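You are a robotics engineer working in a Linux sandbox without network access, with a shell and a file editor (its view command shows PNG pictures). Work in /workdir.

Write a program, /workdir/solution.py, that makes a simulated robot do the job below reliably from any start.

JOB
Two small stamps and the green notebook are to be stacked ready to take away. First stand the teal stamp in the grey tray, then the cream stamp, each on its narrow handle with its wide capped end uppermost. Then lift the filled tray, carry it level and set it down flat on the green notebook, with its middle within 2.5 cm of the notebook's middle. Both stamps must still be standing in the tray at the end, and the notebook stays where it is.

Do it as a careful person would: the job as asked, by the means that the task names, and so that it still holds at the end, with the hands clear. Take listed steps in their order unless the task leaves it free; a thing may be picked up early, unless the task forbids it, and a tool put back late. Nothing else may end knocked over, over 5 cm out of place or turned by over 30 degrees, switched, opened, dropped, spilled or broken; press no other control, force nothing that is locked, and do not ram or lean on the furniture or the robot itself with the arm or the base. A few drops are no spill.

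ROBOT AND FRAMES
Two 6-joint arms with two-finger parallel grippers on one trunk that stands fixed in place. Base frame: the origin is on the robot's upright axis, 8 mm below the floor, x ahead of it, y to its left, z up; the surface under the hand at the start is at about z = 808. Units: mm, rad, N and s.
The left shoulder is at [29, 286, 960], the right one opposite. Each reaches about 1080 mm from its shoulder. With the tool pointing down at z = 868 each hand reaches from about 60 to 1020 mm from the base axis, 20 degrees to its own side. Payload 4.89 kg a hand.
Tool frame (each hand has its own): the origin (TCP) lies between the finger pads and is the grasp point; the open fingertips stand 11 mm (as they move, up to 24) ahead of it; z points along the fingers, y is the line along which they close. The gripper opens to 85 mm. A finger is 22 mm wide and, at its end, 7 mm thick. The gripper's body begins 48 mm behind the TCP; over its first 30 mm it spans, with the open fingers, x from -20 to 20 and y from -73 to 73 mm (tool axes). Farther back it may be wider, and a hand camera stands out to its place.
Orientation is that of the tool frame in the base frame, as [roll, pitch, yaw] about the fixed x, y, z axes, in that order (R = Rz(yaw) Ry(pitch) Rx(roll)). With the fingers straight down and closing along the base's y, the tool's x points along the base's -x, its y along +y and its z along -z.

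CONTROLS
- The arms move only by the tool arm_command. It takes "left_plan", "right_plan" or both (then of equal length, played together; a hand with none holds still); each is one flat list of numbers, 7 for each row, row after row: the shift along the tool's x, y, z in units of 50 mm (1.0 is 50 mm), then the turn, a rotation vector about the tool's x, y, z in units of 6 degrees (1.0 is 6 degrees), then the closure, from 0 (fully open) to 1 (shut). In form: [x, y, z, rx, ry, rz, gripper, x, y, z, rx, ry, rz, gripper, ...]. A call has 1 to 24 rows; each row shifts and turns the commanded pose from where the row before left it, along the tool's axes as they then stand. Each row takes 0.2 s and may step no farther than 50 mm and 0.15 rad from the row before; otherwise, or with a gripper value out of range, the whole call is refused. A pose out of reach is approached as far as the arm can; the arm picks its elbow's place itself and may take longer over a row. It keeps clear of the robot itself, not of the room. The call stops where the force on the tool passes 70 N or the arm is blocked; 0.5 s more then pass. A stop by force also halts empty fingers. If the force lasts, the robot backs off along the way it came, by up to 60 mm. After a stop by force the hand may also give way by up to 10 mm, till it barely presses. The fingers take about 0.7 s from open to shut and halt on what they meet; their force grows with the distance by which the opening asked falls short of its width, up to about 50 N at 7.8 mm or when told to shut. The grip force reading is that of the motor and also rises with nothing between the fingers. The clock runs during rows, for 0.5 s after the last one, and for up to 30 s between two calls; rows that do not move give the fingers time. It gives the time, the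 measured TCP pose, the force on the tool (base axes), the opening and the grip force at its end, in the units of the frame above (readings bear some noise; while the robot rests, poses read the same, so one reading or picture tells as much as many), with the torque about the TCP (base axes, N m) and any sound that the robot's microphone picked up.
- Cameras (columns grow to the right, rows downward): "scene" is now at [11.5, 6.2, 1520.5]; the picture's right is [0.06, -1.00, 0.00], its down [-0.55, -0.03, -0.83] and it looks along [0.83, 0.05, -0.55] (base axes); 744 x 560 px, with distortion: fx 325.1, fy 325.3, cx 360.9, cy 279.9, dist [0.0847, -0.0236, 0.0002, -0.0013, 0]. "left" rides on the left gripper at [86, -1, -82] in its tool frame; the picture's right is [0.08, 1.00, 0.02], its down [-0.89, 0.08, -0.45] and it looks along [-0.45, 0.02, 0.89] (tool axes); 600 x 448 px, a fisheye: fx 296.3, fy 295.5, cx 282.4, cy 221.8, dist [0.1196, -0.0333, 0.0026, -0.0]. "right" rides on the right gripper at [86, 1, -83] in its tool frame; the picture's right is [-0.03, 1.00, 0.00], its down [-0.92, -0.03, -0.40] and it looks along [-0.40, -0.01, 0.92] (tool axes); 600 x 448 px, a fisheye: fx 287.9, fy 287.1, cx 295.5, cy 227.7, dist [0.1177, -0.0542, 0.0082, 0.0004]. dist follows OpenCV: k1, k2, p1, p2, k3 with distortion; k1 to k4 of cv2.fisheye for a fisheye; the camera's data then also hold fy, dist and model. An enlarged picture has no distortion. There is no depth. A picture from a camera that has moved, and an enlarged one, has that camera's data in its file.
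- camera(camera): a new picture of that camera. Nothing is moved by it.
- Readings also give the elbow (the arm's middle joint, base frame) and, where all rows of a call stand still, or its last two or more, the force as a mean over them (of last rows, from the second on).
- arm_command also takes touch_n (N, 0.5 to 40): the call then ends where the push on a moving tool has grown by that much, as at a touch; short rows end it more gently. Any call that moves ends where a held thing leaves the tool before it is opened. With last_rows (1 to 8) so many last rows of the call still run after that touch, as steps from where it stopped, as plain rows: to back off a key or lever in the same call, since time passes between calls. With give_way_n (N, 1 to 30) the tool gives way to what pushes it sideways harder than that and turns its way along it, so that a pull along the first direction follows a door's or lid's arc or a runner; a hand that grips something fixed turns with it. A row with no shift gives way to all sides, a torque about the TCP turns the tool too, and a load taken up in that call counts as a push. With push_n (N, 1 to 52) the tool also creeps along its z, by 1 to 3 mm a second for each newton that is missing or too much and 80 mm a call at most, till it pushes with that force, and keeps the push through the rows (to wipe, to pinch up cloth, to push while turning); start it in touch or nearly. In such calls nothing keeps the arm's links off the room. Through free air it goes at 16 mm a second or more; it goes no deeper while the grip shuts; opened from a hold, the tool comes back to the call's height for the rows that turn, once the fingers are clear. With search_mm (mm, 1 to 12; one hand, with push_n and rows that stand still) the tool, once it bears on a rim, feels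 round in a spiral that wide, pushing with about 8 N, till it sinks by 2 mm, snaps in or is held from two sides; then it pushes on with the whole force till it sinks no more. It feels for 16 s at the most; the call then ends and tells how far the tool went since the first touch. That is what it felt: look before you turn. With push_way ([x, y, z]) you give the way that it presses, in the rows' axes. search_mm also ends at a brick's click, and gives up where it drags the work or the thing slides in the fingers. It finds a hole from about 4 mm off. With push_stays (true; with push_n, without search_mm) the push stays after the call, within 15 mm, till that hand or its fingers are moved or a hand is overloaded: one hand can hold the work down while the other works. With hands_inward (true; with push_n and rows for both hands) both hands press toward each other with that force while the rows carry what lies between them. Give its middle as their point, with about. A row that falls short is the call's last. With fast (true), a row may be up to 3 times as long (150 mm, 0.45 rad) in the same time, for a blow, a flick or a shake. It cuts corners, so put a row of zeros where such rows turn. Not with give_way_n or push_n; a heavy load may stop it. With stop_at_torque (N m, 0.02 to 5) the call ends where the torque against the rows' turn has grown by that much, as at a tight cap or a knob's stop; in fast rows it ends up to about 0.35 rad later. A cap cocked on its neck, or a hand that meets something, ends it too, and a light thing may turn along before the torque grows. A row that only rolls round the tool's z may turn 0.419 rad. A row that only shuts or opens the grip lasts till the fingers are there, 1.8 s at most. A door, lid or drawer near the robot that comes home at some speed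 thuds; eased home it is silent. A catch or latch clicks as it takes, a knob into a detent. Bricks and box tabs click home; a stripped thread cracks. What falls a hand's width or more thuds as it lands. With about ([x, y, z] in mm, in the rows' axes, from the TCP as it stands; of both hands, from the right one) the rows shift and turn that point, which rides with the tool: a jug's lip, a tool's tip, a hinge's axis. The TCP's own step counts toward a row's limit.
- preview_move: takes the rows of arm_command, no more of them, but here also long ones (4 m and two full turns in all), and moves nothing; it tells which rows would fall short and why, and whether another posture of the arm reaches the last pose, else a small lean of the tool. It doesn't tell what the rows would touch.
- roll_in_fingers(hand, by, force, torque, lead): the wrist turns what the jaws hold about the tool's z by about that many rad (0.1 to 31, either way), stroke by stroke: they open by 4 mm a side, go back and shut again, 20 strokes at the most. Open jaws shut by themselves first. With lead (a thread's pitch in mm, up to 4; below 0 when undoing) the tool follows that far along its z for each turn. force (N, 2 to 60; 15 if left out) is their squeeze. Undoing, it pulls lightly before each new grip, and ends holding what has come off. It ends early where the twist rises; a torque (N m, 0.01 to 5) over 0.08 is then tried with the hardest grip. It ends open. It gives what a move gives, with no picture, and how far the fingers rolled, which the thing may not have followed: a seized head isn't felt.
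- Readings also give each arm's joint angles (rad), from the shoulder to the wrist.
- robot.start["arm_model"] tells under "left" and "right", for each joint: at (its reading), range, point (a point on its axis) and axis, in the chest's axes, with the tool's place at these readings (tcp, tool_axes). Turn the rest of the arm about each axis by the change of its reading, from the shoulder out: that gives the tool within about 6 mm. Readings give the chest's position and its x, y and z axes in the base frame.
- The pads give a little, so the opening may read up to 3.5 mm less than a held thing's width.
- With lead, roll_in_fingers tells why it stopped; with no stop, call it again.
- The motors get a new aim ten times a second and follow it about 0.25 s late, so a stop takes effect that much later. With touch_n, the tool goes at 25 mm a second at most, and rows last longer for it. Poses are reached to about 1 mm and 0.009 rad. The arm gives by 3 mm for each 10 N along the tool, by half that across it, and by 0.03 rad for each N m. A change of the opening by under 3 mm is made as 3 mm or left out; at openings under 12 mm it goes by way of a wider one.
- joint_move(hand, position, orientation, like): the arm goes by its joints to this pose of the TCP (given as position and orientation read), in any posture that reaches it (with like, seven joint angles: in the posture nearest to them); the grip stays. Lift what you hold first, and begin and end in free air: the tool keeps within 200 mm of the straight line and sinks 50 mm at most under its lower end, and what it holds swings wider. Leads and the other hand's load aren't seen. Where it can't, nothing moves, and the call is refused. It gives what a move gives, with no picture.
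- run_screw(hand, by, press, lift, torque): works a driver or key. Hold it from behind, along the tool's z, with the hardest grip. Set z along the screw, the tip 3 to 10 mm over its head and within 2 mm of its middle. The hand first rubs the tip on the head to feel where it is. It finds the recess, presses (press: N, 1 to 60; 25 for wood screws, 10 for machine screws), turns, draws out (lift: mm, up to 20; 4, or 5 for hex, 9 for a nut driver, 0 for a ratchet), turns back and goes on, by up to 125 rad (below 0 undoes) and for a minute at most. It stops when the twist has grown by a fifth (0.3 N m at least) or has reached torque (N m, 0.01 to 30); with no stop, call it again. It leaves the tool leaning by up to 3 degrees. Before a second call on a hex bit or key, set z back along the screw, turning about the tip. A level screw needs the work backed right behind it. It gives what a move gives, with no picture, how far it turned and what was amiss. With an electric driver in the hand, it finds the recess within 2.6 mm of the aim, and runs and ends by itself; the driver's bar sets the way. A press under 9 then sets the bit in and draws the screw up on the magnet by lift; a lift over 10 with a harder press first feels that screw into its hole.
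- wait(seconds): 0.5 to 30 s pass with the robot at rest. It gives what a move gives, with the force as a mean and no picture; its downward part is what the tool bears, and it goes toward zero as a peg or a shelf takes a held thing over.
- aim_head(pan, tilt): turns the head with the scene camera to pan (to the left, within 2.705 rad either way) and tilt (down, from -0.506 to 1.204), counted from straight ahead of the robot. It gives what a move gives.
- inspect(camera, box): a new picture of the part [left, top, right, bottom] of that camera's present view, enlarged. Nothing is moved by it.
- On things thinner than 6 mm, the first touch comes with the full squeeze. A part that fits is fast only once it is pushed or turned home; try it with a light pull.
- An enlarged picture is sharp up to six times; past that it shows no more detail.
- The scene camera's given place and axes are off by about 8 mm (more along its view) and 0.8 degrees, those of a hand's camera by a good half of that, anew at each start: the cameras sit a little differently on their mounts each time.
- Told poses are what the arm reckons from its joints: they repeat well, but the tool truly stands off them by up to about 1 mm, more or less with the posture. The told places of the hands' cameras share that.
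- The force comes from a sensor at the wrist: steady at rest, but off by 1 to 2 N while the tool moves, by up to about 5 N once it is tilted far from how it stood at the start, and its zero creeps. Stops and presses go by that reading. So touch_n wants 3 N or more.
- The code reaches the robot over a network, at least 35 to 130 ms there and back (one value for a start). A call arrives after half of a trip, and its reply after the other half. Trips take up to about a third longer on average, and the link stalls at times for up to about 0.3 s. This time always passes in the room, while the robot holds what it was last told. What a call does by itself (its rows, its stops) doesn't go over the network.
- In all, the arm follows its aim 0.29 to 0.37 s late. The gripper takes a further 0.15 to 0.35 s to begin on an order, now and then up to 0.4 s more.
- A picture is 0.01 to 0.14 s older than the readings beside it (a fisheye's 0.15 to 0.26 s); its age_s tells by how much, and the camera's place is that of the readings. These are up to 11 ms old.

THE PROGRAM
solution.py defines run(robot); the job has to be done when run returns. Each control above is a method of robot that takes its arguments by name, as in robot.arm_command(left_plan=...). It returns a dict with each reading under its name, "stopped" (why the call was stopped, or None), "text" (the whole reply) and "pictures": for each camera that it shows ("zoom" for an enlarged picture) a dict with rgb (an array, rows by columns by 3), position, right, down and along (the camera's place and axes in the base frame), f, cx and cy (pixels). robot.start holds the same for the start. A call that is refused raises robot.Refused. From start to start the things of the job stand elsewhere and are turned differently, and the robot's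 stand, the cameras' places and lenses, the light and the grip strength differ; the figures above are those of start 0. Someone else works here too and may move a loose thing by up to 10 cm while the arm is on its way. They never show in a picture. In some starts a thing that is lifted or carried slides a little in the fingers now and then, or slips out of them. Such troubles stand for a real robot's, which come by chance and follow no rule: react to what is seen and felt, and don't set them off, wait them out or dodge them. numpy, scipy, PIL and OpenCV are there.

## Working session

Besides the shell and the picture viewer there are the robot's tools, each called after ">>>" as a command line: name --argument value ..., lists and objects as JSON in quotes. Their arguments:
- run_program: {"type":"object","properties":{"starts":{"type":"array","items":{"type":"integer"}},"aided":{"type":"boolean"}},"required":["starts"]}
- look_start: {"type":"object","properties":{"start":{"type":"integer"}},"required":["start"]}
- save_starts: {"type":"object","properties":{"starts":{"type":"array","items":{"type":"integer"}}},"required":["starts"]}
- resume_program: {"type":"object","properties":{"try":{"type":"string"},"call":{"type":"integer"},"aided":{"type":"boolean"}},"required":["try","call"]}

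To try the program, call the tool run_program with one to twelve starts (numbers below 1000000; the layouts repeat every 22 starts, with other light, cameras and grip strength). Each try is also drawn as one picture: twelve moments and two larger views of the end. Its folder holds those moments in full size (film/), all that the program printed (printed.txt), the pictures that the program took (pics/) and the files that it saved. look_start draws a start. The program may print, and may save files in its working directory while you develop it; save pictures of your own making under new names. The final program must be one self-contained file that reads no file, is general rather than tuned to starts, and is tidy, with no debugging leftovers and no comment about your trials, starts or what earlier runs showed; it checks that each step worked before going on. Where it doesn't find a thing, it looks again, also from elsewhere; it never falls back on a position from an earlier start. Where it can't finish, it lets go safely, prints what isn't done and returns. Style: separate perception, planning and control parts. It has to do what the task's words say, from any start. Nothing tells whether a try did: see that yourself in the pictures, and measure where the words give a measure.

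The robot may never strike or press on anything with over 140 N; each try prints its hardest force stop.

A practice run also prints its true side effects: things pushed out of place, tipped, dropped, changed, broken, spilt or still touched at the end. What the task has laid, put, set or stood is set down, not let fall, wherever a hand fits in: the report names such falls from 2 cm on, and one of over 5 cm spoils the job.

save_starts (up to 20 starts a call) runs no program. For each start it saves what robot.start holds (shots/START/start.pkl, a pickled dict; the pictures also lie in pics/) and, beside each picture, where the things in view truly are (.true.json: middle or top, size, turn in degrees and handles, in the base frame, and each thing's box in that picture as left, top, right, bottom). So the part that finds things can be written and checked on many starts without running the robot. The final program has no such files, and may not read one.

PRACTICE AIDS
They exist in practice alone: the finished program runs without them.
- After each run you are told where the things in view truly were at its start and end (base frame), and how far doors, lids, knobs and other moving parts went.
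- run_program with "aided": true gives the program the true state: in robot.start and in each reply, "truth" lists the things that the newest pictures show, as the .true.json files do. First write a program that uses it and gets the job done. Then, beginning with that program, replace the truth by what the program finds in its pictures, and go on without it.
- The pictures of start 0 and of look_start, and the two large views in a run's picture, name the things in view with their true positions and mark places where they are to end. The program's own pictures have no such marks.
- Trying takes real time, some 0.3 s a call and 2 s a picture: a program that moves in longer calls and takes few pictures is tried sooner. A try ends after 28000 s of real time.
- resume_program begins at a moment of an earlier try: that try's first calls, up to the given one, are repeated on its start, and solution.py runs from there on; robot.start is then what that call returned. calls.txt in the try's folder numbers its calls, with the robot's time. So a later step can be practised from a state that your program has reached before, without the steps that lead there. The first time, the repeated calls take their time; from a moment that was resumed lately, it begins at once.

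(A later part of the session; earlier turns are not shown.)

>>> run_program --starts '[26,30,31,32,33,34,35,36]' --aided true

```text
start 26: the program ran to its end; ended at 238 s after 138 calls; force stops 0; side effects: none; picture: runs/011_start26/film.png
truly, at the start (base frame, mm): teal stamp middle [649.0, -6.0, 813.0], turned -84.0 degrees; grey stamp tray top [650.0, 100.0, 801.0], turned -95.0 degrees; cream stamp middle [673.0, -121.0, 813.0], turned -70.0 degrees; grey stamp tray middle [650.0, 100.0, 808.0], turned -95.0 degrees; green notebook middle [893.0, 89.0, 803.0], turned -13.0 degrees; cream stamp cap middle [673.0, -121.0, 827.0], turned -70.0 degrees; teal stamp cap middle [649.0, -6.0, 827.0], turned -84.0 degrees; stamped sheet middle [893.0, -156.0, 797.0], its own corners [[786.0, -60.0, 799.0], [801.0, -272.0, 797.0], [1005.0, -255.0, 800.0], [984.0, -41.0, 797.0]], 100% lying open; blank white sheet middle [799.0, 510.0, 797.0], its own corners [[708.0, 602.0, 800.0], [743.0, 395.0, 801.0], [889.0, 419.0, 797.0], [854.0, 626.0, 797.0]], 100% lying open
truly, at the end (base frame, mm): teal stamp middle [925.0, 105.0, 830.0], turned 148.0 degrees; grey stamp tray top [895.0, 88.0, 814.0], turned -42.0 degrees; cream stamp middle [877.0, 55.0, 830.0], turned 35.0 degrees; grey stamp tray middle [895.0, 88.0, 821.0], turned -42.0 degrees; green notebook middle [893.0, 89.0, 803.0], turned -13.0 degrees
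truly, parts that move: violet ink pad lid turns from 0 (shut) to 178 (open) degrees: -0 at the start, -0 to -0 on the way, -0 at the end
INJECT drop tray
Trying again to set the filled tray on the notebook: it slipped out of the fingers.

start 30: the program ran to its end; ended at 207 s after 112 calls; force stops 0; side effects: none; picture: runs/011_start30/film.png
truly, at the start (base frame, mm): teal stamp middle [647.0, -80.0, 818.0], turned -74.0 degrees; grey stamp tray top [584.0, 69.0, 806.0], turned -95.0 degrees; cream stamp middle [664.0, -189.0, 818.0], turned -89.0 degrees; grey stamp tray middle [584.0, 69.0, 813.0], turned -95.0 degrees; green notebook middle [787.0, 43.0, 809.0], turned 94.0 degrees; blank white sheet middle [850.0, 419.0, 803.0], its own corners [[770.0, 519.0, 805.0], [783.0, 310.0, 806.0], [931.0, 319.0, 803.0], [917.0, 529.0, 803.0]], 100% lying open; cream stamp cap middle [664.0, -189.0, 832.0], turned -89.0 degrees; teal stamp cap middle [647.0, -80.0, 832.0], turned -74.0 degrees; red ink pad lid middle [1003.0, 365.0, 814.0], turned to -0.0 degrees (shut 0.0, open 178.0); red ink pad middle [1004.0, 365.0, 808.0], turned -51.0 degrees; yellow slip middle [822.0, 649.0, 803.0], its own corners [[774.0, 725.0, 805.0], [766.0, 578.0, 803.0], [870.0, 572.0, 806.0], [879.0, 720.0, 803.0]], 100% lying open; stamped sheet middle [877.0, -254.0, 803.0], its own corners [[779.0, -147.0, 805.0], [773.0, -360.0, 803.0], [978.0, -363.0, 806.0], [979.0, -148.0, 803.0]], 100% lying open
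truly, at the end (base frame, mm): teal stamp middle [823.0, 40.0, 835.0], turned -40.0 degrees; grey stamp tray top [786.0, 46.0, 819.0], turned -86.0 degrees; cream stamp middle [750.0, 51.0, 835.0], turned 58.0 degrees; grey stamp tray middle [786.0, 46.0, 826.0], turned -86.0 degrees; green notebook middle [787.0, 43.0, 809.0], turned 94.0 degrees
truly, parts that move: red ink pad lid turns from 0 (shut) to 178 (open) degrees: -0 at the start, -0 to -0 on the way, -0 at the end; violet ink pad lid turns from 0 (shut) to 178 (open) degrees: -0 at the start, -0 to -0 on the way, -0 at the end
INJECT tipin cream
Trying again to stand the cream stamp in the tray: it slipped out of the fingers.

start 31: the program ran to its end; ended at 826 s after 484 calls; force stops 0; side effects: stamp cream tipped; picture: runs/011_start31/film.png
truly, at the start (base frame, mm): teal stamp middle [630.0, -65.0, 817.0], turned -96.0 degrees; grey stamp tray top [636.0, 289.0, 805.0], turned -89.0 degrees; cream stamp middle [638.0, -165.0, 817.0], turned -96.0 degrees; grey stamp tray middle [636.0, 289.0, 812.0], turned -89.0 degrees; green notebook middle [885.0, 22.0, 808.0], turned 135.0 degrees; cream stamp cap middle [638.0, -165.0, 831.0], turned -96.0 degrees; teal stamp cap middle [630.0, -65.0, 831.0], turned -96.0 degrees; stamped sheet middle [832.0, -256.0, 801.0], its own corners [[743.0, -142.0, 803.0], [721.0, -354.0, 801.0], [925.0, -373.0, 805.0], [942.0, -159.0, 801.0]], 100% lying open; violet ink pad lid middle [837.0, -422.0, 813.0], turned to -0.0 degrees (shut 0.0, open 178.0); blank white sheet middle [858.0, 417.0, 801.0], its own corners [[786.0, 523.0, 804.0], [783.0, 313.0, 805.0], [931.0, 311.0, 801.0], [933.0, 521.0, 801.0]], 100% lying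 open; violet ink pad middle [837.0, -423.0, 806.0], turned -107.0 degrees; pink stamp middle [904.0, -500.0, 820.0], turned -33.0 degrees; pink stamp cap middle [904.0, -500.0, 806.0], turned -33.0 degrees
truly, at the end (base frame, mm): teal stamp middle [896.0, 464.0, 817.0], turned 102.0 degrees; grey stamp tray top [720.0, -218.0, 805.0], turned -101.0 degrees; cream stamp middle [691.0, -177.0, 817.0], turned 102.0 degrees; grey stamp tray middle [720.0, -218.0, 812.0], turned -101.0 degrees; green notebook middle [885.0, 22.0, 808.0], turned 135.0 degrees
truly, parts that move: violet ink pad lid turns from 0 (shut) to 178 (open) degrees: -0 at the start, -0 to -0 on the way, -0 at the end; red ink pad lid turns from 0 (shut) to 178 (open) degrees: -0 at the start, -0 to -0 on the way, -0 at the end; desk lamp switch slides from 0 (shut) to 2 (open) mm: -0 at the start, -0 to -0 on the way, -0 at the end
INJECT tipin cream
Trying again to stand the cream stamp in the tray: it slipped out of the fingers.
Trying again to stand the teal stamp in the tray: the left arm was stopped on its way.
Trying again to stand the teal stamp in the tray: the left arm was stopped on its way.
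Not done: stand the teal stamp in the tray.
Not done: stand the cream stamp in the tray.
Not done: set the filled tray on the notebook.

start 32: the program ran to its end; ended at 233 s after 122 calls; force stops 0; side effects: none; picture: runs/011_start32/film.png
truly, at the start (base frame, mm): teal stamp middle [656.0, 10.0, 806.0], turned -90.0 degrees; grey stamp tray top [603.0, 240.0, 794.0], turned -100.0 degrees; cream stamp middle [653.0, -92.0, 806.0], turned -95.0 degrees; grey stamp tray middle [603.0, 240.0, 801.0], turned -100.0 degrees; green notebook middle [994.0, 208.0, 797.0], turned 126.0 degrees; cream stamp cap middle [653.0, -92.0, 820.0], turned -95.0 degrees; teal stamp cap middle [656.0, 10.0, 820.0], turned -90.0 degrees; blank white sheet middle [834.0, 506.0, 790.0], its own corners [[751.0, 605.0, 793.0], [769.0, 396.0, 794.0], [916.0, 408.0, 790.0], [899.0, 617.0, 790.0]], 100% lying open; stamped sheet middle [873.0, -166.0, 790.0], its own corners [[774.0, -61.0, 793.0], [772.0, -274.0, 790.0], [976.0, -273.0, 794.0], [973.0, -58.0, 790.0]], 100% lying open; violet ink pad lid middle [814.0, -413.0, 802.0], turned to -0.0 degrees (shut 0.0, open 178.0); violet ink pad middle [815.0, -414.0, 795.0], turned -43.0 degrees; red ink pad lid middle [975.0, 465.0, 802.0], turned to -0.0 degrees (shut 0.0, open 178.0); red ink pad middle [974.0, 464.0, 795.0], turned -123.0 degrees
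truly, at the end (base frame, mm): teal stamp middle [1027.0, 227.0, 823.0], turned 128.0 degrees; grey stamp tray top [993.0, 212.0, 807.0], turned -54.0 degrees; cream stamp middle [970.0, 186.0, 823.0], turned -27.0 degrees; grey stamp tray middle [993.0, 212.0, 814.0], turned -54.0 degrees; green notebook middle [994.0, 208.0, 797.0], turned 126.0 degrees
truly, parts that move: violet ink pad lid turns from 0 (shut) to 178 (open) degrees: -0 at the start, -0 to -0 on the way, -0 at the end; red ink pad lid turns from 0 (shut) to 178 (open) degrees: -0 at the start, -0 to -0 on the way, -0 at the end
INJECT tipin teal
Trying again to stand the teal stamp in the tray: it slipped out of the fingers.

start 33: the program ran to its end; ended at 184 s after 98 calls; force stops 0; side effects: none; picture: runs/011_start33/film.png
truly, at the start (base frame, mm): teal stamp middle [627.0, 2.0, 819.0], turned -88.0 degrees; grey stamp tray top [849.0, 298.0, 807.0], turned -68.0 degrees; cream stamp middle [633.0, -108.0, 819.0], turned -85.0 degrees; grey stamp tray middle [849.0, 298.0, 814.0], turned -68.0 degrees; green notebook middle [884.0, 118.0, 810.0], turned -164.0 degrees; cream stamp cap middle [633.0, -108.0, 833.0], turned -85.0 degrees; teal stamp cap middle [627.0, 2.0, 833.0], turned -88.0 degrees; stamped sheet middle [853.0, -155.0, 804.0], its own corners [[747.0, -57.0, 806.0], [759.0, -269.0, 804.0], [963.0, -255.0, 807.0], [946.0, -41.0, 804.0]], 100% lying open; violet ink pad lid middle [869.0, -374.0, 815.0], turned to -0.0 degrees (shut 0.0, open 178.0); violet ink pad middle [869.0, -375.0, 808.0], turned -119.0 degrees
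truly, at the end (base frame, mm): teal stamp middle [919.0, 135.0, 836.0], turned -5.0 degrees; grey stamp tray top [882.0, 119.0, 820.0], turned -32.0 degrees; cream stamp middle [878.0, 74.0, 836.0], turned 5.0 degrees; grey stamp tray middle [882.0, 119.0, 827.0], turned -32.0 degrees; green notebook middle [884.0, 118.0, 810.0], turned -164.0 degrees
truly, parts that move: violet ink pad lid turns from 0 (shut) to 178 (open) degrees: -0 at the start, -0 to -0 on the way, -0 at the end; red ink pad lid turns from 0 (shut) to 178 (open) degrees: -0 at the start, -0 to -0 on the way, -0 at the end; desk lamp switch slides from 0 (shut) to 2 (open) mm: -0 at the start, -0 to -0 on the way, -0 at the end
INJECT drop tray
Trying again to set the filled tray on the notebook: it slipped out of the fingers.

start 34: the program ran to its end; ended at 237 s after 120 calls; force stops 0; side effects: none; picture: runs/011_start34/film.png
truly, at the start (base frame, mm): teal stamp middle [609.0, -46.0, 815.0], turned -77.0 degrees; grey stamp tray top [600.0, 116.0, 803.0], turned -102.0 degrees; cream stamp middle [609.0, -156.0, 815.0], turned -98.0 degrees; grey stamp tray middle [600.0, 116.0, 810.0], turned -102.0 degrees; green notebook middle [871.0, 34.0, 806.0], turned 122.0 degrees; cream stamp cap middle [609.0, -156.0, 829.0], turned -98.0 degrees; teal stamp cap middle [609.0, -46.0, 829.0], turned -77.0 degrees; violet ink pad lid middle [763.0, -419.0, 811.0], turned to -0.0 degrees (shut 0.0, open 178.0); violet ink pad middle [763.0, -420.0, 805.0], turned -101.0 degrees; stamped sheet middle [825.0, -214.0, 800.0], its own corners [[729.0, -106.0, 802.0], [721.0, -318.0, 800.0], [926.0, -324.0, 803.0], [928.0, -109.0, 800.0]], 100% lying open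; blank white sheet middle [805.0, 460.0, 800.0], its own corners [[725.0, 560.0, 802.0], [737.0, 351.0, 803.0], [885.0, 359.0, 800.0], [873.0, 569.0, 800.0]], 100% lying open
truly, at the end (base frame, mm): teal stamp middle [904.0, 50.0, 832.0], turned -15.0 degrees; grey stamp tray top [869.0, 38.0, 816.0], turned -57.0 degrees; cream stamp middle [841.0, 9.0, 832.0], turned 50.0 degrees; grey stamp tray middle [869.0, 38.0, 823.0], turned -57.0 degrees; green notebook middle [871.0, 34.0, 806.0], turned 122.0 degrees
truly, parts that move: violet ink pad lid turns from 0 (shut) to 178 (open) degrees: -0 at the start, -0 to -0 on the way, -0 at the end; red ink pad lid turns from 0 (shut) to 178 (open) degrees: -0 at the start, -0 to -0 on the way, -0 at the end
INJECT tipin cream
Trying again to stand the cream stamp in the tray: it slipped out of the fingers.

start 35: the program ran to its end; ended at 224 s after 121 calls; force stops 0; side effects: none; picture: runs/011_start35/film.png
truly, at the start (base frame, mm): teal stamp middle [601.0, -58.0, 817.0], turned -84.0 degrees; grey stamp tray top [641.0, 170.0, 805.0], turned -99.0 degrees; cream stamp middle [611.0, -156.0, 817.0], turned -72.0 degrees; grey stamp tray middle [641.0, 170.0, 812.0], turned -99.0 degrees; green notebook middle [941.0, 21.0, 807.0], turned -101.0 degrees; cream stamp cap middle [611.0, -156.0, 831.0], turned -72.0 degrees; teal stamp cap middle [601.0, -58.0, 831.0], turned -84.0 degrees; blank white sheet middle [818.0, 438.0, 801.0], its own corners [[743.0, 542.0, 804.0], [746.0, 332.0, 805.0], [894.0, 334.0, 801.0], [891.0, 544.0, 801.0]], 100% lying open; stamped sheet middle [812.0, -236.0, 801.0], its own corners [[720.0, -124.0, 803.0], [703.0, -336.0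, 801.0], [908.0, -349.0, 804.0], [919.0, -135.0, 801.0]], 100% lying open; violet ink pad lid middle [769.0, -401.0, 813.0], turned to -0.0 degrees (shut 0.0, open 178.0); violet ink pad middle [769.0, -402.0, 806.0], turned -77.0 degrees
truly, at the end (base frame, mm): teal stamp middle [977.0, 7.0, 834.0], turned 138.0 degrees; grey stamp tray top [941.0, 20.0, 818.0], turned -101.0 degrees; cream stamp middle [904.0, 20.0, 834.0], turned -46.0 degrees; grey stamp tray middle [941.0, 20.0, 825.0], turned -101.0 degrees; green notebook middle [941.0, 21.0, 807.0], turned -101.0 degrees
truly, parts that move: violet ink pad lid turns from 0 (shut) to 178 (open) degrees: -0 at the start, -0 to -0 on the way, -0 at the end; red ink pad lid turns from 0 (shut) to 178 (open) degrees: -0 at the start, -0 to -0 on the way, -0 at the end
INJECT tipin teal
Trying again to stand the teal stamp in the tray: it slipped out of the fingers.

start 36: the program ran to its end; ended at 332 s after 178 calls; force stops 0; side effects: none; picture: runs/011_start36/film.png
truly, at the start (base frame, mm): teal stamp middle [649.0, -22.0, 807.0], turned -84.0 degrees; grey stamp tray top [758.0, 223.0, 795.0], turned -92.0 degrees; cream stamp middle [660.0, -133.0, 807.0], turned -91.0 degrees; grey stamp tray middle [758.0, 223.0, 802.0], turned -92.0 degrees; green notebook middle [1005.0, 154.0, 797.0], turned -19.0 degrees; cream stamp cap middle [660.0, -133.0, 821.0], turned -91.0 degrees; teal stamp cap middle [649.0, -22.0, 821.0], turned -84.0 degrees; stamped sheet middle [883.0, -187.0, 791.0], its own corners [[783.0, -83.0, 793.0], [783.0, -296.0, 791.0], [988.0, -293.0, 794.0], [982.0, -78.0, 791.0]], 100% lying open; blank white sheet middle [837.0, 485.0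, 791.0], its own corners [[753.0, 582.0, 793.0], [773.0, 373.0, 794.0], [920.0, 387.0, 791.0], [900.0, 596.0, 791.0]], 100% lying open
truly, at the end (base frame, mm): teal stamp middle [992.0, 116.0, 824.0], turned 45.0 degrees; grey stamp tray top [1008.0, 152.0, 808.0], turned -81.0 degrees; cream stamp middle [1041.0, 149.0, 824.0], turned -47.0 degrees; grey stamp tray middle [1008.0, 152.0, 815.0], turned -81.0 degrees; green notebook middle [1005.0, 154.0, 797.0], turned -19.0 degrees
truly, parts that move: violet ink pad lid turns from 0 (shut) to 178 (open) degrees: -0 at the start, -0 to -0 on the way, -0 at the end; red ink pad lid turns from 0 (shut) to 178 (open) degrees: -0 at the start, -0 to -0 on the way, -0 at the end
INJECT tipin teal
Trying again to stand the teal stamp in the tray: it slipped out of the fingers.
Trying again to set the filled tray on the notebook: it slipped out of the fingers.
```

```bash
cd /workdir && python summ.py 011; grep -nE "PLAN|INJECT|stopped|Stopped|blocked|TRUE" runs/011_start31/log.txt | awk '/PLAN|INJECT|topped|blocked/{if(p)print p; print; p=""; next}{p=$0}' | cut -c1-210 | head -90
```

```text
011_start26 OK off2 nb0 tilt1 | te.92/2 g.88/3 | cr.77/1 g.80/1 | tr.92/2 g.80/1 | no.00/6 g.00/4 | none 0 t238.1 INJECT drop tray / tray:slip 
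011_start30 OK off3 nb0 tilt0 | te.90/3 g.89/1 | cr.89/4 g.94/3 | tr.93/2 g.43/7 | no.00/2 g.00/2 | none 1 t207.0 INJECT tipin cream / cream:slip 
011_start31 FAIL off291 nb0 tilt85 | te.83/2 g.82/2 | cr.62/20 g.58/2 | tr.69/705 g.40/695 | no.98/1 | none 40 t825.8 INJECT tipin cream / cream:slip / teal:the left arm was stopped on its way. / teal:the left arm was stopped on its way. / Not done: stand the teal stamp in the tray. / Not done: stand the cream stamp in the tray. / Not done: set the filled tray on the notebook 
011_start32 OK off4 nb0 tilt1 | te.91/1 g.89/2 | cr.98/1 g.99/1 | tr.92/1 g.89/1 | no.93/4 g.00/3 | none 4 t233.1 INJECT tipin teal / teal:slip 
011_start33 OK off2 nb0 tilt1 | te.85/2 g.77/3 | cr.93/2 g.99/2 | tr.93/3 g.80/3 | no.95/4 g.98/1 | none 0 t183.6 INJECT drop tray / tray:slip 
011_start34 OK off4 nb0 tilt0 | te.88/2 g.84/2 | cr.81/3 g.69/3 | tr.92/3 g.82/2 | no.98/5 g.00/4 | none 4 t236.8 INJECT tipin cream / cream:slip 
011_start35 OK off1 nb0 tilt1 | te.90/2 g.88/3 | cr.92/2 g.97/1 | tr.96/2 g.90/1 | no.97/4 g.00/2 | none 4 t224.4 INJECT tipin teal / teal:slip 
011_start36 OK off4 nb0 tilt1 | te.81/2 g.75/4 | cr.87/2 g.73/1 | tr.86/2 g.84/2 | no.80/8 g.97/4 | none 10 t331.6 INJECT tipin teal / teal:slip / tray:slip 
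1:      TRUE teal [630, -65, 817] y-96 t0 | cream [638, -165, 817] y-96 t0 | tray [636, 289, 812] y-89 t0 | notebook [885, 22, 808] y135 t0
2:INJECT tipin cream
24:      PLAN_TRANSFER teal standing_grasps tray 420 [627, -63, 841] [0, 15, -30] o60.0 room 17.0 lift 34 -> [669, 282, 845] [0, 15, 1] (0.0s)
40:      TRUE teal [672, 282, 852] y-65 t0 | cream [638, -165, 817] y-96 t0 | tray [636, 289, 812] y-89 t0 | notebook [885, 22, 808] y135 t0
44: 50.5 l set_down.lower               [668.5, 281.8, 845.7] F [0.2, -0.3, 0.8] w 25.7 gf 31.1 stopped in row 13 (left hand): the force on the tool changed by as muc
45:      TRUE teal [672, 282, 821] y-65 t0 | cream [638, -165, 817] y-96 t0 | tray [636, 289, 812] y-89 t0 | notebook [885, 22, 808] y135 t0
60:      PLAN_TRANSFER cream standing_grasps tray 420 [635, -163, 841] [0, 15, -36] o60.0 room 17.0 lift 34 -> [597, 281, 845] [0, 15, 1] (0.0s)
82:      TRUE teal [672, 282, 821] y-65 t0 | cream [585, 320, 817] y-105 t87 | tray [635, 289, 812] y-89 t0 | notebook [885, 22, 808] y135 t0
96:      PLAN_TRANSFER cream standing_grasps tray 420 NONE (0.0s)
97:      PLAN_TRANSFER cream standing_grasps tray -420 NONE (0.0s)
98:      PLAN_TRANSFER cream standing_grasps table 420 NONE (0.0s)
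99:      PLAN_TRANSFER cream standing_grasps table -420 NONE (0.0s)
100:      PLAN_TRANSFER cream laying_grasps table 420 NONE (0.1s)
101:      PLAN_TRANSFER cream laying_grasps table -420 NONE (0.0s)
102:      PLAN_TRANSFER teal standing_grasps table 420 [669, 282, 845] [0, 15, 0] o44.0 room 8.9 lift 30 -> [627, -64, 841] [0, 15, 1] (0.0s)
117:      TRUE teal [630, -64, 851] y-64 t0 | cream [585, 320, 817] y-105 t87 | tray [635, 289, 812] y-89 t0 | notebook [885, 22, 808] y135 t0
118:124.6 l clear_the_way.set_down.lower [626.7, -63.8, 842.7] F [-0.6, -0.6, 0.3] w 25.7 gf 31.4 stopped in row 15 (left hand): the force on the tool changed by as muc
119:      TRUE teal [630, -64, 817] y-64 t0 | cream [585, 320, 817] y-105 t87 | tray [635, 289, 812] y-89 t0 | notebook [885, 22, 808] y135 t0
134:      PLAN_TRANSFER teal standing_grasps tray 420 [627, -62, 841] [0, 15, -30] o60.0 room 17.0 lift 34 -> [668, 282, 845] [0, 15, 1] (0.0s)
149:      TRUE teal [670, 282, 852] y-33 t0 | cream [585, 320, 817] y-105 t87 | tray [635, 289, 812] y-89 t0 | notebook [885, 22, 808] y135 t0
153:162.0 l set_down.lower               [665.9, 281.8, 845.4] F [-0.8, -1.0, 1.3] w 25.4 gf 30.9 stopped in row 13 (left hand): the force on the tool changed by as muc
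154:      TRUE teal [669, 282, 821] y-33 t0 | cream [585, 320, 817] y-105 t87 | tray [635, 289, 812] y-89 t0 | notebook [885, 22, 808] y135 t0
170:      PLAN_TRANSFER cream standing_grasps tray 420 NONE (0.0s)
171:      PLAN_TRANSFER cream standing_grasps tray -420 NONE (0.0s)
172:      PLAN_TRANSFER cream standing_grasps table 420 NONE (0.0s)
173:      PLAN_TRANSFER cream standing_grasps table -420 NONE (0.0s)
174:      PLAN_TRANSFER cream laying_grasps table 420 NONE (0.1s)
175:      PLAN_TRANSFER cream laying_grasps table -420 NONE (0.0s)
176:      PLAN_TRANSFER teal standing_grasps table 420 [666, 282, 845] [0, 15, 0] o44.0 room 8.9 lift 30 -> [627, -64, 841] [0, 15, 1] (0.0s)
191:      TRUE teal [630, -64, 852] y-32 t0 | cream [585, 320, 817] y-105 t87 | tray [635, 289, 812] y-89 t0 | notebook [885, 22, 808] y135 t0
192:196.6 l clear_the_way.set_down.lower [625.9, -64.3, 841.7] F [-0.8, 0.1, 0.1] w 25.4 gf 31.0 stopped in row 14 (left hand): the force on the tool changed by as muc
193:      TRUE teal [629, -64, 817] y-32 t0 | cream [585, 320, 817] y-105 t87 | tray [635, 289, 812] y-89 t0 | notebook [885, 22, 808] y135 t0
208:      PLAN_TRANSFER teal standing_grasps tray 420 [627, -63, 841] [0, 15, -30] o60.0 room 17.0 lift 34 -> [669, 282, 845] [0, 15, 1] (0.0s)
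224:      TRUE teal [671, 282, 852] y-1 t0 | cream [585, 320, 817] y-105 t87 | tray [635, 289, 812] y-89 t0 | notebook [885, 22, 808] y135 t0
228:234.5 l set_down.lower               [668.5, 281.4, 845.8] F [-0.1, -0.6, 1.0] w 25.7 gf 31.4 stopped in row 14 (left hand): the force on the tool changed by as muc
229:      TRUE teal [671, 281, 821] y-1 t0 | cream [585, 320, 817] y-105 t87 | tray [635, 289, 812] y-89 t0 | notebook [885, 22, 808] y135 t0
245:      PLAN_TRANSFER cream standing_grasps tray 420 NONE (0.0s)
246:      PLAN_TRANSFER cream standing_grasps tray -420 NONE (0.0s)
247:      PLAN_TRANSFER cream standing_grasps table 420 NONE (0.0s)
248:      PLAN_TRANSFER cream standing_grasps table -420 NONE (0.0s)
249:      PLAN_TRANSFER cream laying_grasps table 420 NONE (0.1s)
250:      PLAN_TRANSFER cream laying_grasps table -420 NONE (0.0s)
251:      PLAN_TRANSFER teal standing_grasps table 420 [667, 282, 845] [0, 15, 0] o44.0 room 8.5 lift 30 -> [627, -64, 841] [0, 15, 1] (0.0s)
266:      TRUE teal [629, -64, 853] y0 t0 | cream [585, 320, 817] y-105 t87 | tray [635, 289, 812] y-89 t0 | notebook [885, 22, 808] y135 t0
267:269.5 l clear_the_way.set_down.lower [625.2, -64.0, 841.4] F [-0.7, -0.6, 0.5] w 25.7 gf 31.2 stopped in row 16 (left hand): the force on the tool changed by as muc
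268:      TRUE teal [629, -64, 817] y1 t0 | cream [585, 320, 817] y-105 t87 | tray [635, 289, 812] y-89 t0 | notebook [885, 22, 808] y135 t0
283:      PLAN_TRANSFER teal standing_grasps tray 420 [627, -63, 841] [0, 15, -30] o60.0 room 17.0 lift 34 -> [668, 281, 845] [0, 15, 1] (0.0s)
298:      TRUE teal [672, 282, 851] y32 t0 | cream [585, 320, 817] y-105 t87 | tray [635, 289, 812] y-89 t0 | notebook [885, 22, 808] y135 t0
302:307.1 l set_down.lower               [668.5, 281.6, 846.1] F [0.4, 0.4, 0.8] w 25.7 gf 30.9 stopped in row 13 (left hand): the force on the tool changed by as muc
303:      TRUE teal [672, 282, 821] y32 t0 | cream [585, 320, 817] y-105 t87 | tray [636, 289, 812] y-89 t0 | notebook [885, 22, 808] y135 t0
319:      PLAN_TRANSFER cream standing_grasps tray 420 NONE (0.0s)
320:      PLAN_TRANSFER cream standing_grasps tray -420 NONE (0.0s)
321:      PLAN_TRANSFER cream standing_grasps table 420 NONE (0.0s)
322:      PLAN_TRANSFER cream standing_grasps table -420 NONE (0.0s)
323:      PLAN_TRANSFER cream laying_grasps table 420 NONE (0.1s)
324:      PLAN_TRANSFER cream laying_grasps table -420 NONE (0.0s)
325:      PLAN_TRANSFER teal standing_grasps table 420 [668, 282, 845] [0, 15, 0] o44.0 room 8.7 lift 30 -> [627, -64, 841] [0, 15, 1] (0.0s)
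341:      TRUE teal [631, -64, 852] y33 t0 | cream [585, 320, 817] y-105 t87 | tray [636, 289, 812] y-89 t0 | notebook [885, 22, 808] y135 t0
342:342.1 l clear_the_way.set_down.lower [626.5, -64.2, 841.6] F [0.2, -0.6, 0.8] w 25.4 gf 31.2 stopped in row 15 (left hand): the force on the tool changed by as muc
346:      TRUE teal [631, -64, 817] y33 t0 | cream [585, 320, 817] y-105 t87 | tray [636, 289, 812] y-89 t0 | notebook [885, 22, 808] y135 t0
359:      PLAN_TRANSFER teal standing_grasps tray 420 [628, -63, 841] [0, 15, -30] o60.0 room 17.0 lift 34 -> [668, 282, 845] [0, 15, 1] (0.0s)
374:      TRUE teal [670, 282, 852] y64 t0 | cream [585, 320, 817] y-105 t87 | tray [636, 289, 812] y-89 t0 | notebook [885, 22, 808] y135 t0
378:380.5 l set_down.lower               [666.8, 282.2, 846.0] F [-0.1, -0.3, 1.5] w 25.7 gf 31.3 stopped in row 14 (left hand): the force on the tool changed by as muc
379:      TRUE teal [670, 282, 821] y64 t0 | cream [585, 320, 817] y-105 t87 | tray [636, 289, 812] y-89 t0 | notebook [885, 22, 808] y135 t0
395:      PLAN_TRANSFER cream standing_grasps tray 420 NONE (0.0s)
396:      PLAN_TRANSFER cream standing_grasps tray -420 NONE (0.0s)
397:      PLAN_TRANSFER cream standing_grasps table 420 NONE (0.0s)
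398:      PLAN_TRANSFER cream standing_grasps table -420 NONE (0.0s)
399:      PLAN_TRANSFER cream laying_grasps table 420 NONE (0.1s)
400:      PLAN_TRANSFER cream laying_grasps table -420 NONE (0.0s)
401:      PLAN_TRANSFER teal standing_grasps table 420 [667, 282, 845] [0, 15, 0] o44.0 room 9.0 lift 30 -> [627, -64, 841] [0, 15, 1] (0.0s)
416:      TRUE teal [628, -65, 852] y65 t0 | cream [585, 320, 817] y-105 t87 | tray [636, 289, 812] y-89 t0 | notebook [885, 22, 808] y135 t0
417:416.2 l clear_the_way.set_down.lower [624.8, -64.7, 841.8] F [-1.0, -0.9, 1.6] w 25.7 gf 31.1 stopped in row 15 (left hand): the force on the tool changed by as muc
418:      TRUE teal [628, -65, 817] y65 t0 | cream [585, 320, 817] y-105 t87 | tray [636, 289, 812] y-89 t0 | notebook [885, 22, 808] y135 t0
433:      PLAN_TRANSFER teal standing_grasps tray 420 [626, -63, 841] [0, 15, -30] o60.0 room 17.0 lift 34 -> [668, 282, 845] [0, 15, 1] (0.0s)
448:      TRUE teal [670, 282, 851] y97 t0 | cream [585, 320, 817] y-105 t87 | tray [636, 289, 812] y-89 t0 | notebook [885, 22, 808] y135 t0
452:454.2 l set_down.lower               [666.7, 282.3, 846.3] F [-0.2, -0.4, 1.3] w 26.1 gf 31.2 stopped in row 14 (left hand): the force on the tool changed by as muc
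453:      TRUE teal [670, 282, 821] y97 t0 | cream [585, 320, 817] y-105 t87 | tray [636, 289, 812] y-89 t0 | notebook [885, 22, 808] y135 t0
469:      PLAN_TRANSFER cream standing_grasps tray 420 NONE (0.0s)
470:      PLAN_TRANSFER cream standing_grasps tray -420 NONE (0.0s)
471:      PLAN_TRANSFER cream standing_grasps table 420 NONE (0.0s)
472:      PLAN_TRANSFER cream standing_grasps table -420 NONE (0.0s)
473:      PLAN_TRANSFER cream laying_grasps table 420 NONE (0.1s)
474:      PLAN_TRANSFER cream laying_grasps table -420 NONE (0.0s)
475:      PLAN_TRANSFER teal standing_grasps table 420 [667, 282, 845] [0, 15, 0] o44.0 room 9.0 lift 30 -> [627, -64, 841] [0, 15, 1] (0.0s)
491:      TRUE teal [629, -64, 852] y98 t0 | cream [585, 320, 817] y-105 t87 | tray [636, 289, 812] y-89 t0 | notebook [885, 22, 808] y135 t0
492:489.8 l clear_the_way.set_down.lower [625.6, -64.9, 842.0] F [-1.0, -1.1, 1.5] w 25.7 gf 31.5 stopped in row 14 (left hand): the force on the tool changed by as muc
493:      TRUE teal [629, -65, 817] y98 t0 | cream [585, 320, 817] y-105 t87 | tray [636, 289, 812] y-89 t0 | notebook [885, 22, 808] y135 t0
508:      PLAN_TRANSFER cream standing_grasps table 420 [615, 314, 829] [0, -55, -13] o60.0 room 2.3 lift 59 -> [626, -165, 849] [0, 30, 1] (0.1s)
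512:514.0 l clear_the_way.pick.lower     [614.6, 314.2, 824.6] F [1.9, 0.9, 1.1] w 60.5 gf 0.2 stopped in row 21 (left hand): the force on the tool changed by as muc
```

```bash
cd /workdir && sed -n '82,96p;120,134p;155,170p' runs/011_start31/log.txt | grep -E "FIND|PIC" | cut -c1-170; echo ......; sed -n '494,800p' runs/011_start31/log.txt | grep -vE "PIC|locate.look_at.visit|set_fingers" | cut -c1-190 | head -120
```

```text
      PIC 16
      PIC 17
      FIND review.locate.spot tray [635, 289, 811] L0 s0.93 v0.92 err [0, 0, -1] T0 (0.1s)
      FIND review.spot teal [672, 282, 820] L2 s0.99 v0.88 err [0, 0, -1] T0 (0.3s)
      FIND review.spot cream [598, 320, 802] L12 s0.65 v1.00 err [13, 0, -15] T87 (0.3s)
      PIC 18
      PIC 19
      FIND locate.spot cream [584, 321, 817] L89 s0.85 v1.00 err [-1, 1, 0] T87 (0.9s)
      PIC 22
      PIC 23
      FIND review.locate.spot tray [635, 289, 811] L1 s0.92 v0.91 err [0, 0, -1] T0 (0.1s)
      FIND review.spot cream [598, 321, 802] L11 s0.64 v1.00 err [13, 1, -15] T87 (0.3s)
      PIC 24
      PIC 25
      FIND locate.spot teal [630, -64, 816] L1 s0.83 v1.00 err [0, 0, -1] T0 (0.3s)
      PIC 29
      PIC 30
      FIND review.locate.spot tray [635, 289, 811] L0 s0.92 v0.91 err [0, 0, -1] T0 (0.1s)
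      FIND review.spot teal [669, 282, 821] L2 s0.99 v0.94 err [0, 0, 0] T0 (0.3s)
      FIND review.spot cream [598, 321, 803] L13 s0.63 v1.00 err [13, 1, -14] T87 (0.3s)
      PIC 31
      PIC 32
      FIND locate.spot cream [583, 321, 817] L89 s0.84 v1.00 err [-2, 1, 0] T87 (0.8s)
......
      LOWER clear_the_way.set_down 0.8 (0.0s)
493.4 l clear_the_way.rise.move      [625.2, -64.0, 892.2] F [-0.4, -1.1, -0.3] w 44.5 gf 0.1
      FIND review.locate.spot tray [635, 289, 811] L0 s0.92 v0.91 err [-1, 0, -1] T0 (0.1s)
      FIND review.spot cream [584, 321, 816] L85 s0.62 v1.00 err [-1, 1, -1] T87 (0.3s)
      FIND locate.spot teal [629, -65, 816] L1 s0.84 v1.00 err [0, 0, -1] T0 (0.3s)
      PLAN_TRANSFER cream standing_grasps table 420 [615, 314, 829] [0, -55, -13] o60.0 room 2.3 lift 59 -> [626, -165, 849] [0, 30, 1] (0.1s)
509.0 l clear_the_way.pick.move      [614.0, 314.3, 878.7] F [2.1, 1.2, 0.5] w 60.5 gf 0.1
      GLANCE clear_the_way.pick.confirm cream [583, 321, 816] L85 s0.66 v1.00 err [-2, 1, -1] T87 (0.1s)
514.0 l clear_the_way.pick.lower     [614.6, 314.2, 824.6] F [1.9, 0.9, 1.1] w 60.5 gf 0.2 stopped in row 21 (left hand): the force on the tool changed by as muc
      LOWER clear_the_way.pick -4.9 (0.0s)
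515.3 l clear_the_way.pick.rise.move [614.4, 314.5, 826.8] F [2.0, 1.0, 0.4] w 60.5 gf 0.1
      GLANCE clear_the_way.pick.confirm cream [583, 321, 816] L85 s0.58 v1.00 err [-2, 1, -1] T87 (0.1s)
      TRUE teal [629, -65, 817] y98 t0 | cream [583, 314, 817] y-103 t82 | tray [632, 279, 812] y-91 t0 | notebook [885, 22, 808] y135 t0
      TRUE teal [629, -65, 817] y98 t0 | cream [586, 319, 816] y-116 t80 | tray [626, 275, 812] y-102 t0 | notebook [885, 22, 808] y135 t0
522.7 l clear_the_way.move           [614.4, 314.4, 888.3] F [2.9, -0.1, -0.3] w 28.5 gf 47.6
      TRUE teal [629, -65, 817] y98 t0 | cream [586, 319, 877] y-117 t80 | tray [626, 275, 873] y-102 t0 | notebook [885, 22, 808] y135 t0
525.1 l clear_the_way.move           [616.9, 188.4, 894.2] F [1.4, 0.9, 0.4] w 28.5 gf 47.1 stopped in row 10 (left hand): the held thing left the tool; the comma
      TRUE teal [629, -65, 817] y98 t0 | cream [596, 191, 874] y-135 t62 | tray [637, 149, 886] y-99 t19 | notebook [885, 22, 808] y135 t0
530.6 l withdraw.lower               [617.9, 188.5, 864.9] F [2.4, 0.5, -0.6] w 28.5 gf 46.9
      TRUE teal [629, -65, 817] y98 t0 | cream [597, 191, 845] y-135 t62 | tray [638, 150, 856] y-99 t19 | notebook [885, 22, 808] y135 t0
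535.1 l withdraw.lower               [618.2, 188.6, 844.7] F [0.5, 0.4, 0.5] w 28.5 gf 46.9 stopped in row 19 (left hand): the force on the tool changed by as muc
      TRUE teal [629, -65, 817] y98 t0 | cream [597, 191, 825] y-135 t62 | tray [638, 150, 836] y-99 t19 | notebook [885, 22, 808] y135 t0
      LOWER withdraw -49.5 (0.0s)
      TRUE teal [629, -65, 817] y98 t0 | cream [596, 191, 817] y-114 t82 | tray [643, 148, 812] y-99 t0 | notebook [885, 22, 808] y135 t0
538.4 l withdraw.rise.move           [618.1, 188.8, 894.4] F [1.7, 0.8, 0.4] w 40.6 gf 0.1
      FIND review.locate.spot tray [643, 147, 810] L1 s0.82 v0.92 err [0, -1, -2] T0 (0.1s)
      FIND review.locate.spot tray [643, 148, 811] L0 s0.87 v0.91 err [0, 0, -1] T0 (0.1s)
      FIND review.spot cream [596, 191, 817] L83 s0.79 v1.00 err [0, 0, 0] T82 (0.3s)
      FIND locate.spot teal [629, -65, 816] L1 s0.83 v1.00 err [0, 0, -1] T0 (0.4s)
      PLAN_TRANSFER cream standing_grasps table 420 [623, 186, 831] [0, -50, -11] o60.0 room 12.9 lift 57 -> [627, -163, 846] [0, 33, -9] (0.0s)
556.5 l clear_the_way.pick.move      [623.1, 186.3, 880.3] F [2.1, -0.1, 0.9] w 60.5 gf 0.0
      GLANCE clear_the_way.pick.confirm cream [595, 192, 817] L83 s0.74 v1.00 err [-1, 1, 0] T82 (0.1s)
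561.7 l clear_the_way.pick.lower     [623.1, 186.5, 825.5] F [2.3, 0.5, 0.9] w 60.5 gf 0.2 stopped in row 22 (left hand): the force on the tool changed by as muc
      LOWER clear_the_way.pick -5.0 (0.0s)
563.0 l clear_the_way.pick.rise.move [623.0, 186.6, 827.6] F [2.3, 1.2, -0.9] w 60.5 gf 0.0
      TRUE teal [629, -65, 817] y98 t0 | cream [597, 186, 817] y-106 t87 | tray [643, 148, 812] y-99 t0 | notebook [885, 22, 808] y135 t0
      GLANCE clear_the_way.pick.confirm cream [595, 187, 817] L83 s0.65 v0.99 err [-2, 1, 0] T87 (0.1s)
      TRUE teal [629, -65, 817] y98 t0 | cream [596, 188, 817] y-107 t87 | tray [642, 150, 812] y-100 t0 | notebook [885, 22, 808] y135 t0
      TRUE teal [629, -65, 817] y98 t0 | cream [594, 191, 817] y-116 t80 | tray [641, 146, 812] y-101 t0 | notebook [885, 22, 808] y135 t0
570.4 l clear_the_way.move           [623.2, 185.2, 887.4] F [2.1, 0.6, -0.5] w 28.5 gf 47.4
      TRUE teal [629, -65, 817] y98 t0 | cream [594, 190, 876] y-116 t80 | tray [641, 146, 871] y-101 t0 | notebook [885, 22, 808] y135 t0
572.8 l clear_the_way.move           [625.0, 52.7, 893.9] F [0.1, 1.0, -0.6] w 28.5 gf 47.5 stopped in row 9 (left hand): the held thing left the tool; the comman
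      TRUE teal [629, -65, 817] y98 t0 | cream [606, 55, 869] y-144 t51 | tray [649, 12, 892] y-100 t29 | notebook [885, 22, 808] y135 t0
578.3 l withdraw.lower               [624.7, 52.5, 863.5] F [0.9, 0.3, -0.7] w 28.5 gf 47.7
      TRUE teal [629, -65, 817] y98 t0 | cream [606, 55, 839] y-144 t51 | tray [649, 12, 861] y-100 t29 | notebook [885, 22, 808] y135 t0
581.8 l withdraw.lower               [624.7, 52.3, 849.6] F [1.1, 0.1, 1.2] w 28.5 gf 47.1 stopped in row 15 (left hand): the force on the tool changed by as muc
      TRUE teal [629, -65, 817] y98 t0 | cream [606, 55, 825] y-144 t51 | tray [649, 12, 847] y-100 t29 | notebook [885, 22, 808] y135 t0
      LOWER withdraw -44.3 (0.0s)
      TRUE teal [629, -65, 817] y98 t0 | cream [614, 53, 817] y-117 t83 | tray [657, 10, 812] y-101 t0 | notebook [885, 22, 808] y135 t0
585.2 l withdraw.rise.move           [624.6, 52.6, 899.6] F [1.4, 0.3, 0.0] w 40.6 gf 0.0
      FIND review.locate.spot tray [657, 7, 810] L2 s0.79 v0.76 err [0, -3, -2] T0 (0.1s)
      FIND review.locate.spot tray [657, 10, 811] L0 s0.92 v0.91 err [0, 0, -1] T0 (0.1s)
      FIND review.spot cream [613, 54, 817] L84 s0.64 v1.00 err [-1, 1, 0] T83 (0.3s)
      FIND locate.spot teal [629, -65, 817] L1 s0.87 v1.00 err [0, 0, 0] T0 (0.3s)
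      PLAN_TRANSFER cream standing_grasps table 420 [641, 47, 831] [0, -50, -13] o60.0 room 13.0 lift 58 -> [626, -162, 846] [0, 34, -11] (0.0s)
601.7 l clear_the_way.pick.move      [640.5, 47.9, 879.9] F [2.3, 0.1, -0.7] w 60.5 gf 0.1
      GLANCE clear_the_way.pick.confirm cream [612, 54, 817] L84 s0.69 v1.00 err [-2, 1, 0] T83 (0.1s)
606.8 l clear_the_way.pick.lower     [641.4, 48.1, 825.2] F [2.4, 0.8, 0.9] w 60.5 gf 0.5 stopped in row 22 (left hand): the force on the tool changed by as muc
      LOWER clear_the_way.pick -5.3 (0.0s)
608.1 l clear_the_way.pick.rise.move [641.3, 48.3, 827.4] F [2.6, 0.9, -0.2] w 60.5 gf 0.1
      GLANCE clear_the_way.pick.confirm cream [613, 54, 817] L84 s0.61 v1.00 err [-1, 1, 0] T83 (0.1s)
      TRUE teal [629, -65, 817] y98 t0 | cream [615, 56, 817] y-118 t83 | tray [657, 13, 812] y-101 t0 | notebook [885, 22, 808] y135 t0
      TRUE teal [629, -65, 817] y98 t0 | cream [613, 53, 817] y-116 t84 | tray [654, 9, 812] y-103 t0 | notebook [885, 22, 808] y135 t0
615.5 l clear_the_way.move           [640.9, 47.1, 888.6] F [1.9, 0.3, -1.0] w 28.9 gf 46.9
      TRUE teal [629, -65, 817] y98 t0 | cream [613, 52, 877] y-115 t84 | tray [654, 8, 872] y-103 t0 | notebook [885, 22, 808] y135 t0
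620.0 l clear_the_way.move           [624.9, -162.8, 908.0] F [-0.7, -2.0, -0.1] w 28.9 gf 46.6
      TRUE teal [629, -65, 817] y98 t0 | cream [633, -166, 879] y-164 t1 | tray [636, -201, 928] y-101 t84 | notebook [885, 22, 808] y135 t0
623.4 l clear_the_way.set_down.lower [625.6, -162.9, 856.8] F [-1.7, -2.3, 1.0] w 28.9 gf 45.8 stopped in row 14 (left hand): the force on the tool changed by as muc
      TRUE teal [629, -65, 817] y98 t0 | cream [633, -166, 828] y-163 t1 | tray [637, -201, 877] y-102 t84 | notebook [885, 22, 808] y135 t0
624.5 l clear_the_way.set_down.lower [625.9, -162.7, 856.8] F [-1.1, -2.4, 1.6] w 28.9 gf 45.1 stopped in row 3 (left hand): the force on the tool changed by as much
      TRUE teal [629, -65, 817] y98 t0 | cream [634, -165, 828] y-162 t1 | tray [637, -201, 877] y-102 t85 | notebook [885, 22, 808] y135 t0
      LOWER clear_the_way.set_down 10.3 (0.0s)
      TRUE teal [629, -65, 817] y98 t0 | cream [691, -177, 817] y102 t84 | tray [720, -218, 812] y-101 t0 | notebook [885, 22, 808] y135 t0
628.3 l clear_the_way.rise.move      [626.0, -162.5, 907.0] F [-0.9, -2.0, 0.2] w 44.5 gf 0.0
      FIND review.locate.spot tray [810, -192, 814] L3 s0.76 v0.43 err [90, 26, 2] T0 (0.1s)
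      FIND review.locate.spot tray NONE (0.1s)
640.1 l review.locate.leads.look_at.visit.move [585.6, -7.2, 1028.9] F [0.1, -1.5, 0.1] w 44.5 gf 0.0
642.0 l review.locate.leads.look_at.visit.move [641.4, 75.9, 1028.7] F [-0.5, -1.4, 0.6] w 44.5 gf 0.0
      FIND review.locate.leads.spot tray [855, -225, 810] L0 s0.70 v0.51 err [135, -7, -2] T0 (0.1s)
      FIND review.locate.spot tray NONE (0.1s)
651.0 l review.locate.leads.look_at.visit.move [547.8, -13.6, 1029.5] F [0.5, -0.9, 0.3] w 44.5 gf 0.1
652.8 l review.locate.leads.look_at.visit.move [608.0, 66.7, 1028.5] F [-1.2, -1.1, 0.7] w 44.5 gf 0.1
      FIND review.locate.leads.spot tray [868, 370, 799] L0 s0.78 v0.51 err [148, 588, -13] T0 (0.1s)
      FIND review.locate.spot tray [859, 362, 789] L2 s0.70 v1.00 err [139, 580, -23] T0 (0.1s)
      FIND locate.spot teal [629, -65, 816] L1 s0.83 v1.00 err [0, 0, -1] T0 (0.3s)
      PLAN_TRANSFER teal standing_grasps tray 420 [627, -64, 841] [0, 15, -30] o60.0 room 17.0 lift 34 -> [892, 353, 845] [0, 15, -1] (0.0s)
666.8 l pick.move                    [627.3, -63.3, 891.9] F [-0.5, -2.0, 0.4] w 60.5 gf 0.0
      GLANCE pick.confirm teal [629, -65, 817] L0 s0.84 v1.00 err [0, 0, 0] T0 (0.1s)
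670.6 l pick.lower                   [626.7, -63.6, 842.2] F [-0.3, -1.2, 1.1] w 60.5 gf 0.0
      LOWER pick None (0.0s)
      GLANCE pick.confirm teal [629, -65, 817] L0 s0.82 v1.00 err [0, 0, 0] T0 (0.1s)
677.9 l move                         [626.7, -63.5, 875.5] F [-0.1, -1.0, 0.7] w 26.1 gf 31.9
      TRUE teal [629, -65, 850] y98 t0 | cream [691, -177, 817] y102 t84 | tray [720, -218, 812] y-101 t0 | notebook [885, 22, 808] y135 t0
682.4 l move                         [758.9, 145.1, 875.8] F [-0.5, -1.2, 0.6] w 26.1 gf 31.5
      TRUE teal [762, 144, 851] y113 t0 | cream [691, -177, 817] y102 t84 | tray [720, -218, 812] y-101 t0 | notebook [885, 22, 808] y135 t0
686.9 l move                         [890.2, 353.9, 874.9] F [-0.2, -0.3, 0.5] w 26.1 gf 31.7
      TRUE teal [893, 354, 850] y127 t0 | cream [691, -177, 817] y102 t84 | tray [720, -218, 812] y-101 t0 | notebook [885, 22, 808] y135 t0
      GLANCE set_down.displacement tray [859, 370, 812] L0 s0.43 v0.58 err [139, 588, 0] T0 (0.1s)
      FIND set_down.displacement tray NONE (0.1s)
690.8 l set_down.lower               [890.5, 353.6, 842.5] F [-1.2, -0.5, 2.2] w 26.1 gf 31.3 stopped in row 16 (left hand): the force on the tool changed by as muc
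      TRUE teal [893, 353, 818] y127 t0 | cream [691, -177, 817] y102 t84 | tray [720, -218, 812] y-101 t0 | notebook [885, 22, 808] y135 t0
      LOWER set_down -2.7 (0.0s)
      TRUE teal [894, 353, 817] y127 t0 | cream [691, -177, 817] y102 t84 | tray [720, -218, 812] y-101 t0 | notebook [885, 22, 808] y135 t0
694.8 l rise.move                    [889.9, 353.6, 892.2] F [-0.8, -0.4, 0.0] w 44.1 gf 0.0
      FIND review.locate.spot tray [861, 472, 788] L2 s0.69 v1.00 err [141, 690, -24] T0 (0.1s)
      FIND review.locate.spot tray [860, 472, 789] L2 s0.70 v1.00 err [140, 690, -23] T0 (0.1s)
      FIND review.spot teal NONE (0.3s)
      FIND review.locate.spot teal [894, 353, 815] L2 s0.95 v1.00 err [0, 0, -2] T0 (0.3s)
      FIND review.locate.spot teal [894, 353, 816] L1 s0.94 v1.00 err [0, 0, -1] T0 (0.3s)
      FIND locate.spot teal [894, 354, 817] L1 s0.94 v1.00 err [0, 1, 0] T0 (0.3s)
      PLAN_TRANSFER teal standing_grasps tray 420 [891, 353, 841] [0, 15, 5] o60.0 room 17.0 lift 34 -> [893, 463, 845] [0, 15, -1] (0.0s)
714.8 l pick.move                    [889.9, 353.3, 891.1] F [-0.8, 0.3, -0.7] w 59.7 gf 0.1
      GLANCE pick.confirm teal [894, 353, 817] L0 s0.93 v1.00 err [0, 0, 0] T0 (0.1s)
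718.7 l pick.lower                   [890.0, 353.3, 841.4] F [-0.9, 0.4, 0.7] w 59.7 gf 0.1
      LOWER pick None (0.0s)
      GLANCE pick.confirm teal [893, 353, 817] L0 s0.95 v1.00 err [-1, 0, 0] T0 (0.1s)
      TRUE teal [894, 354, 817] y127 t0 | cream [691, -177, 817] y102 t84 | tray [720, -218, 812] y-101 t0 | notebook [885, 22, 808] y135 t0
725.7 l move                         [890.3, 353.4, 874.9] F [-1.2, -0.5, -0.3] w 26.1 gf 31.5
      TRUE teal [894, 354, 851] y127 t0 | cream [691, -177, 817] y102 t84 | tray [720, -218, 812] y-101 t0 | notebook [885, 22, 808] y135 t0
728.2 l move                         [891.8, 463.8, 875.2] F [-1.0, -0.2, 1.0] w 26.1 gf 31.9
```

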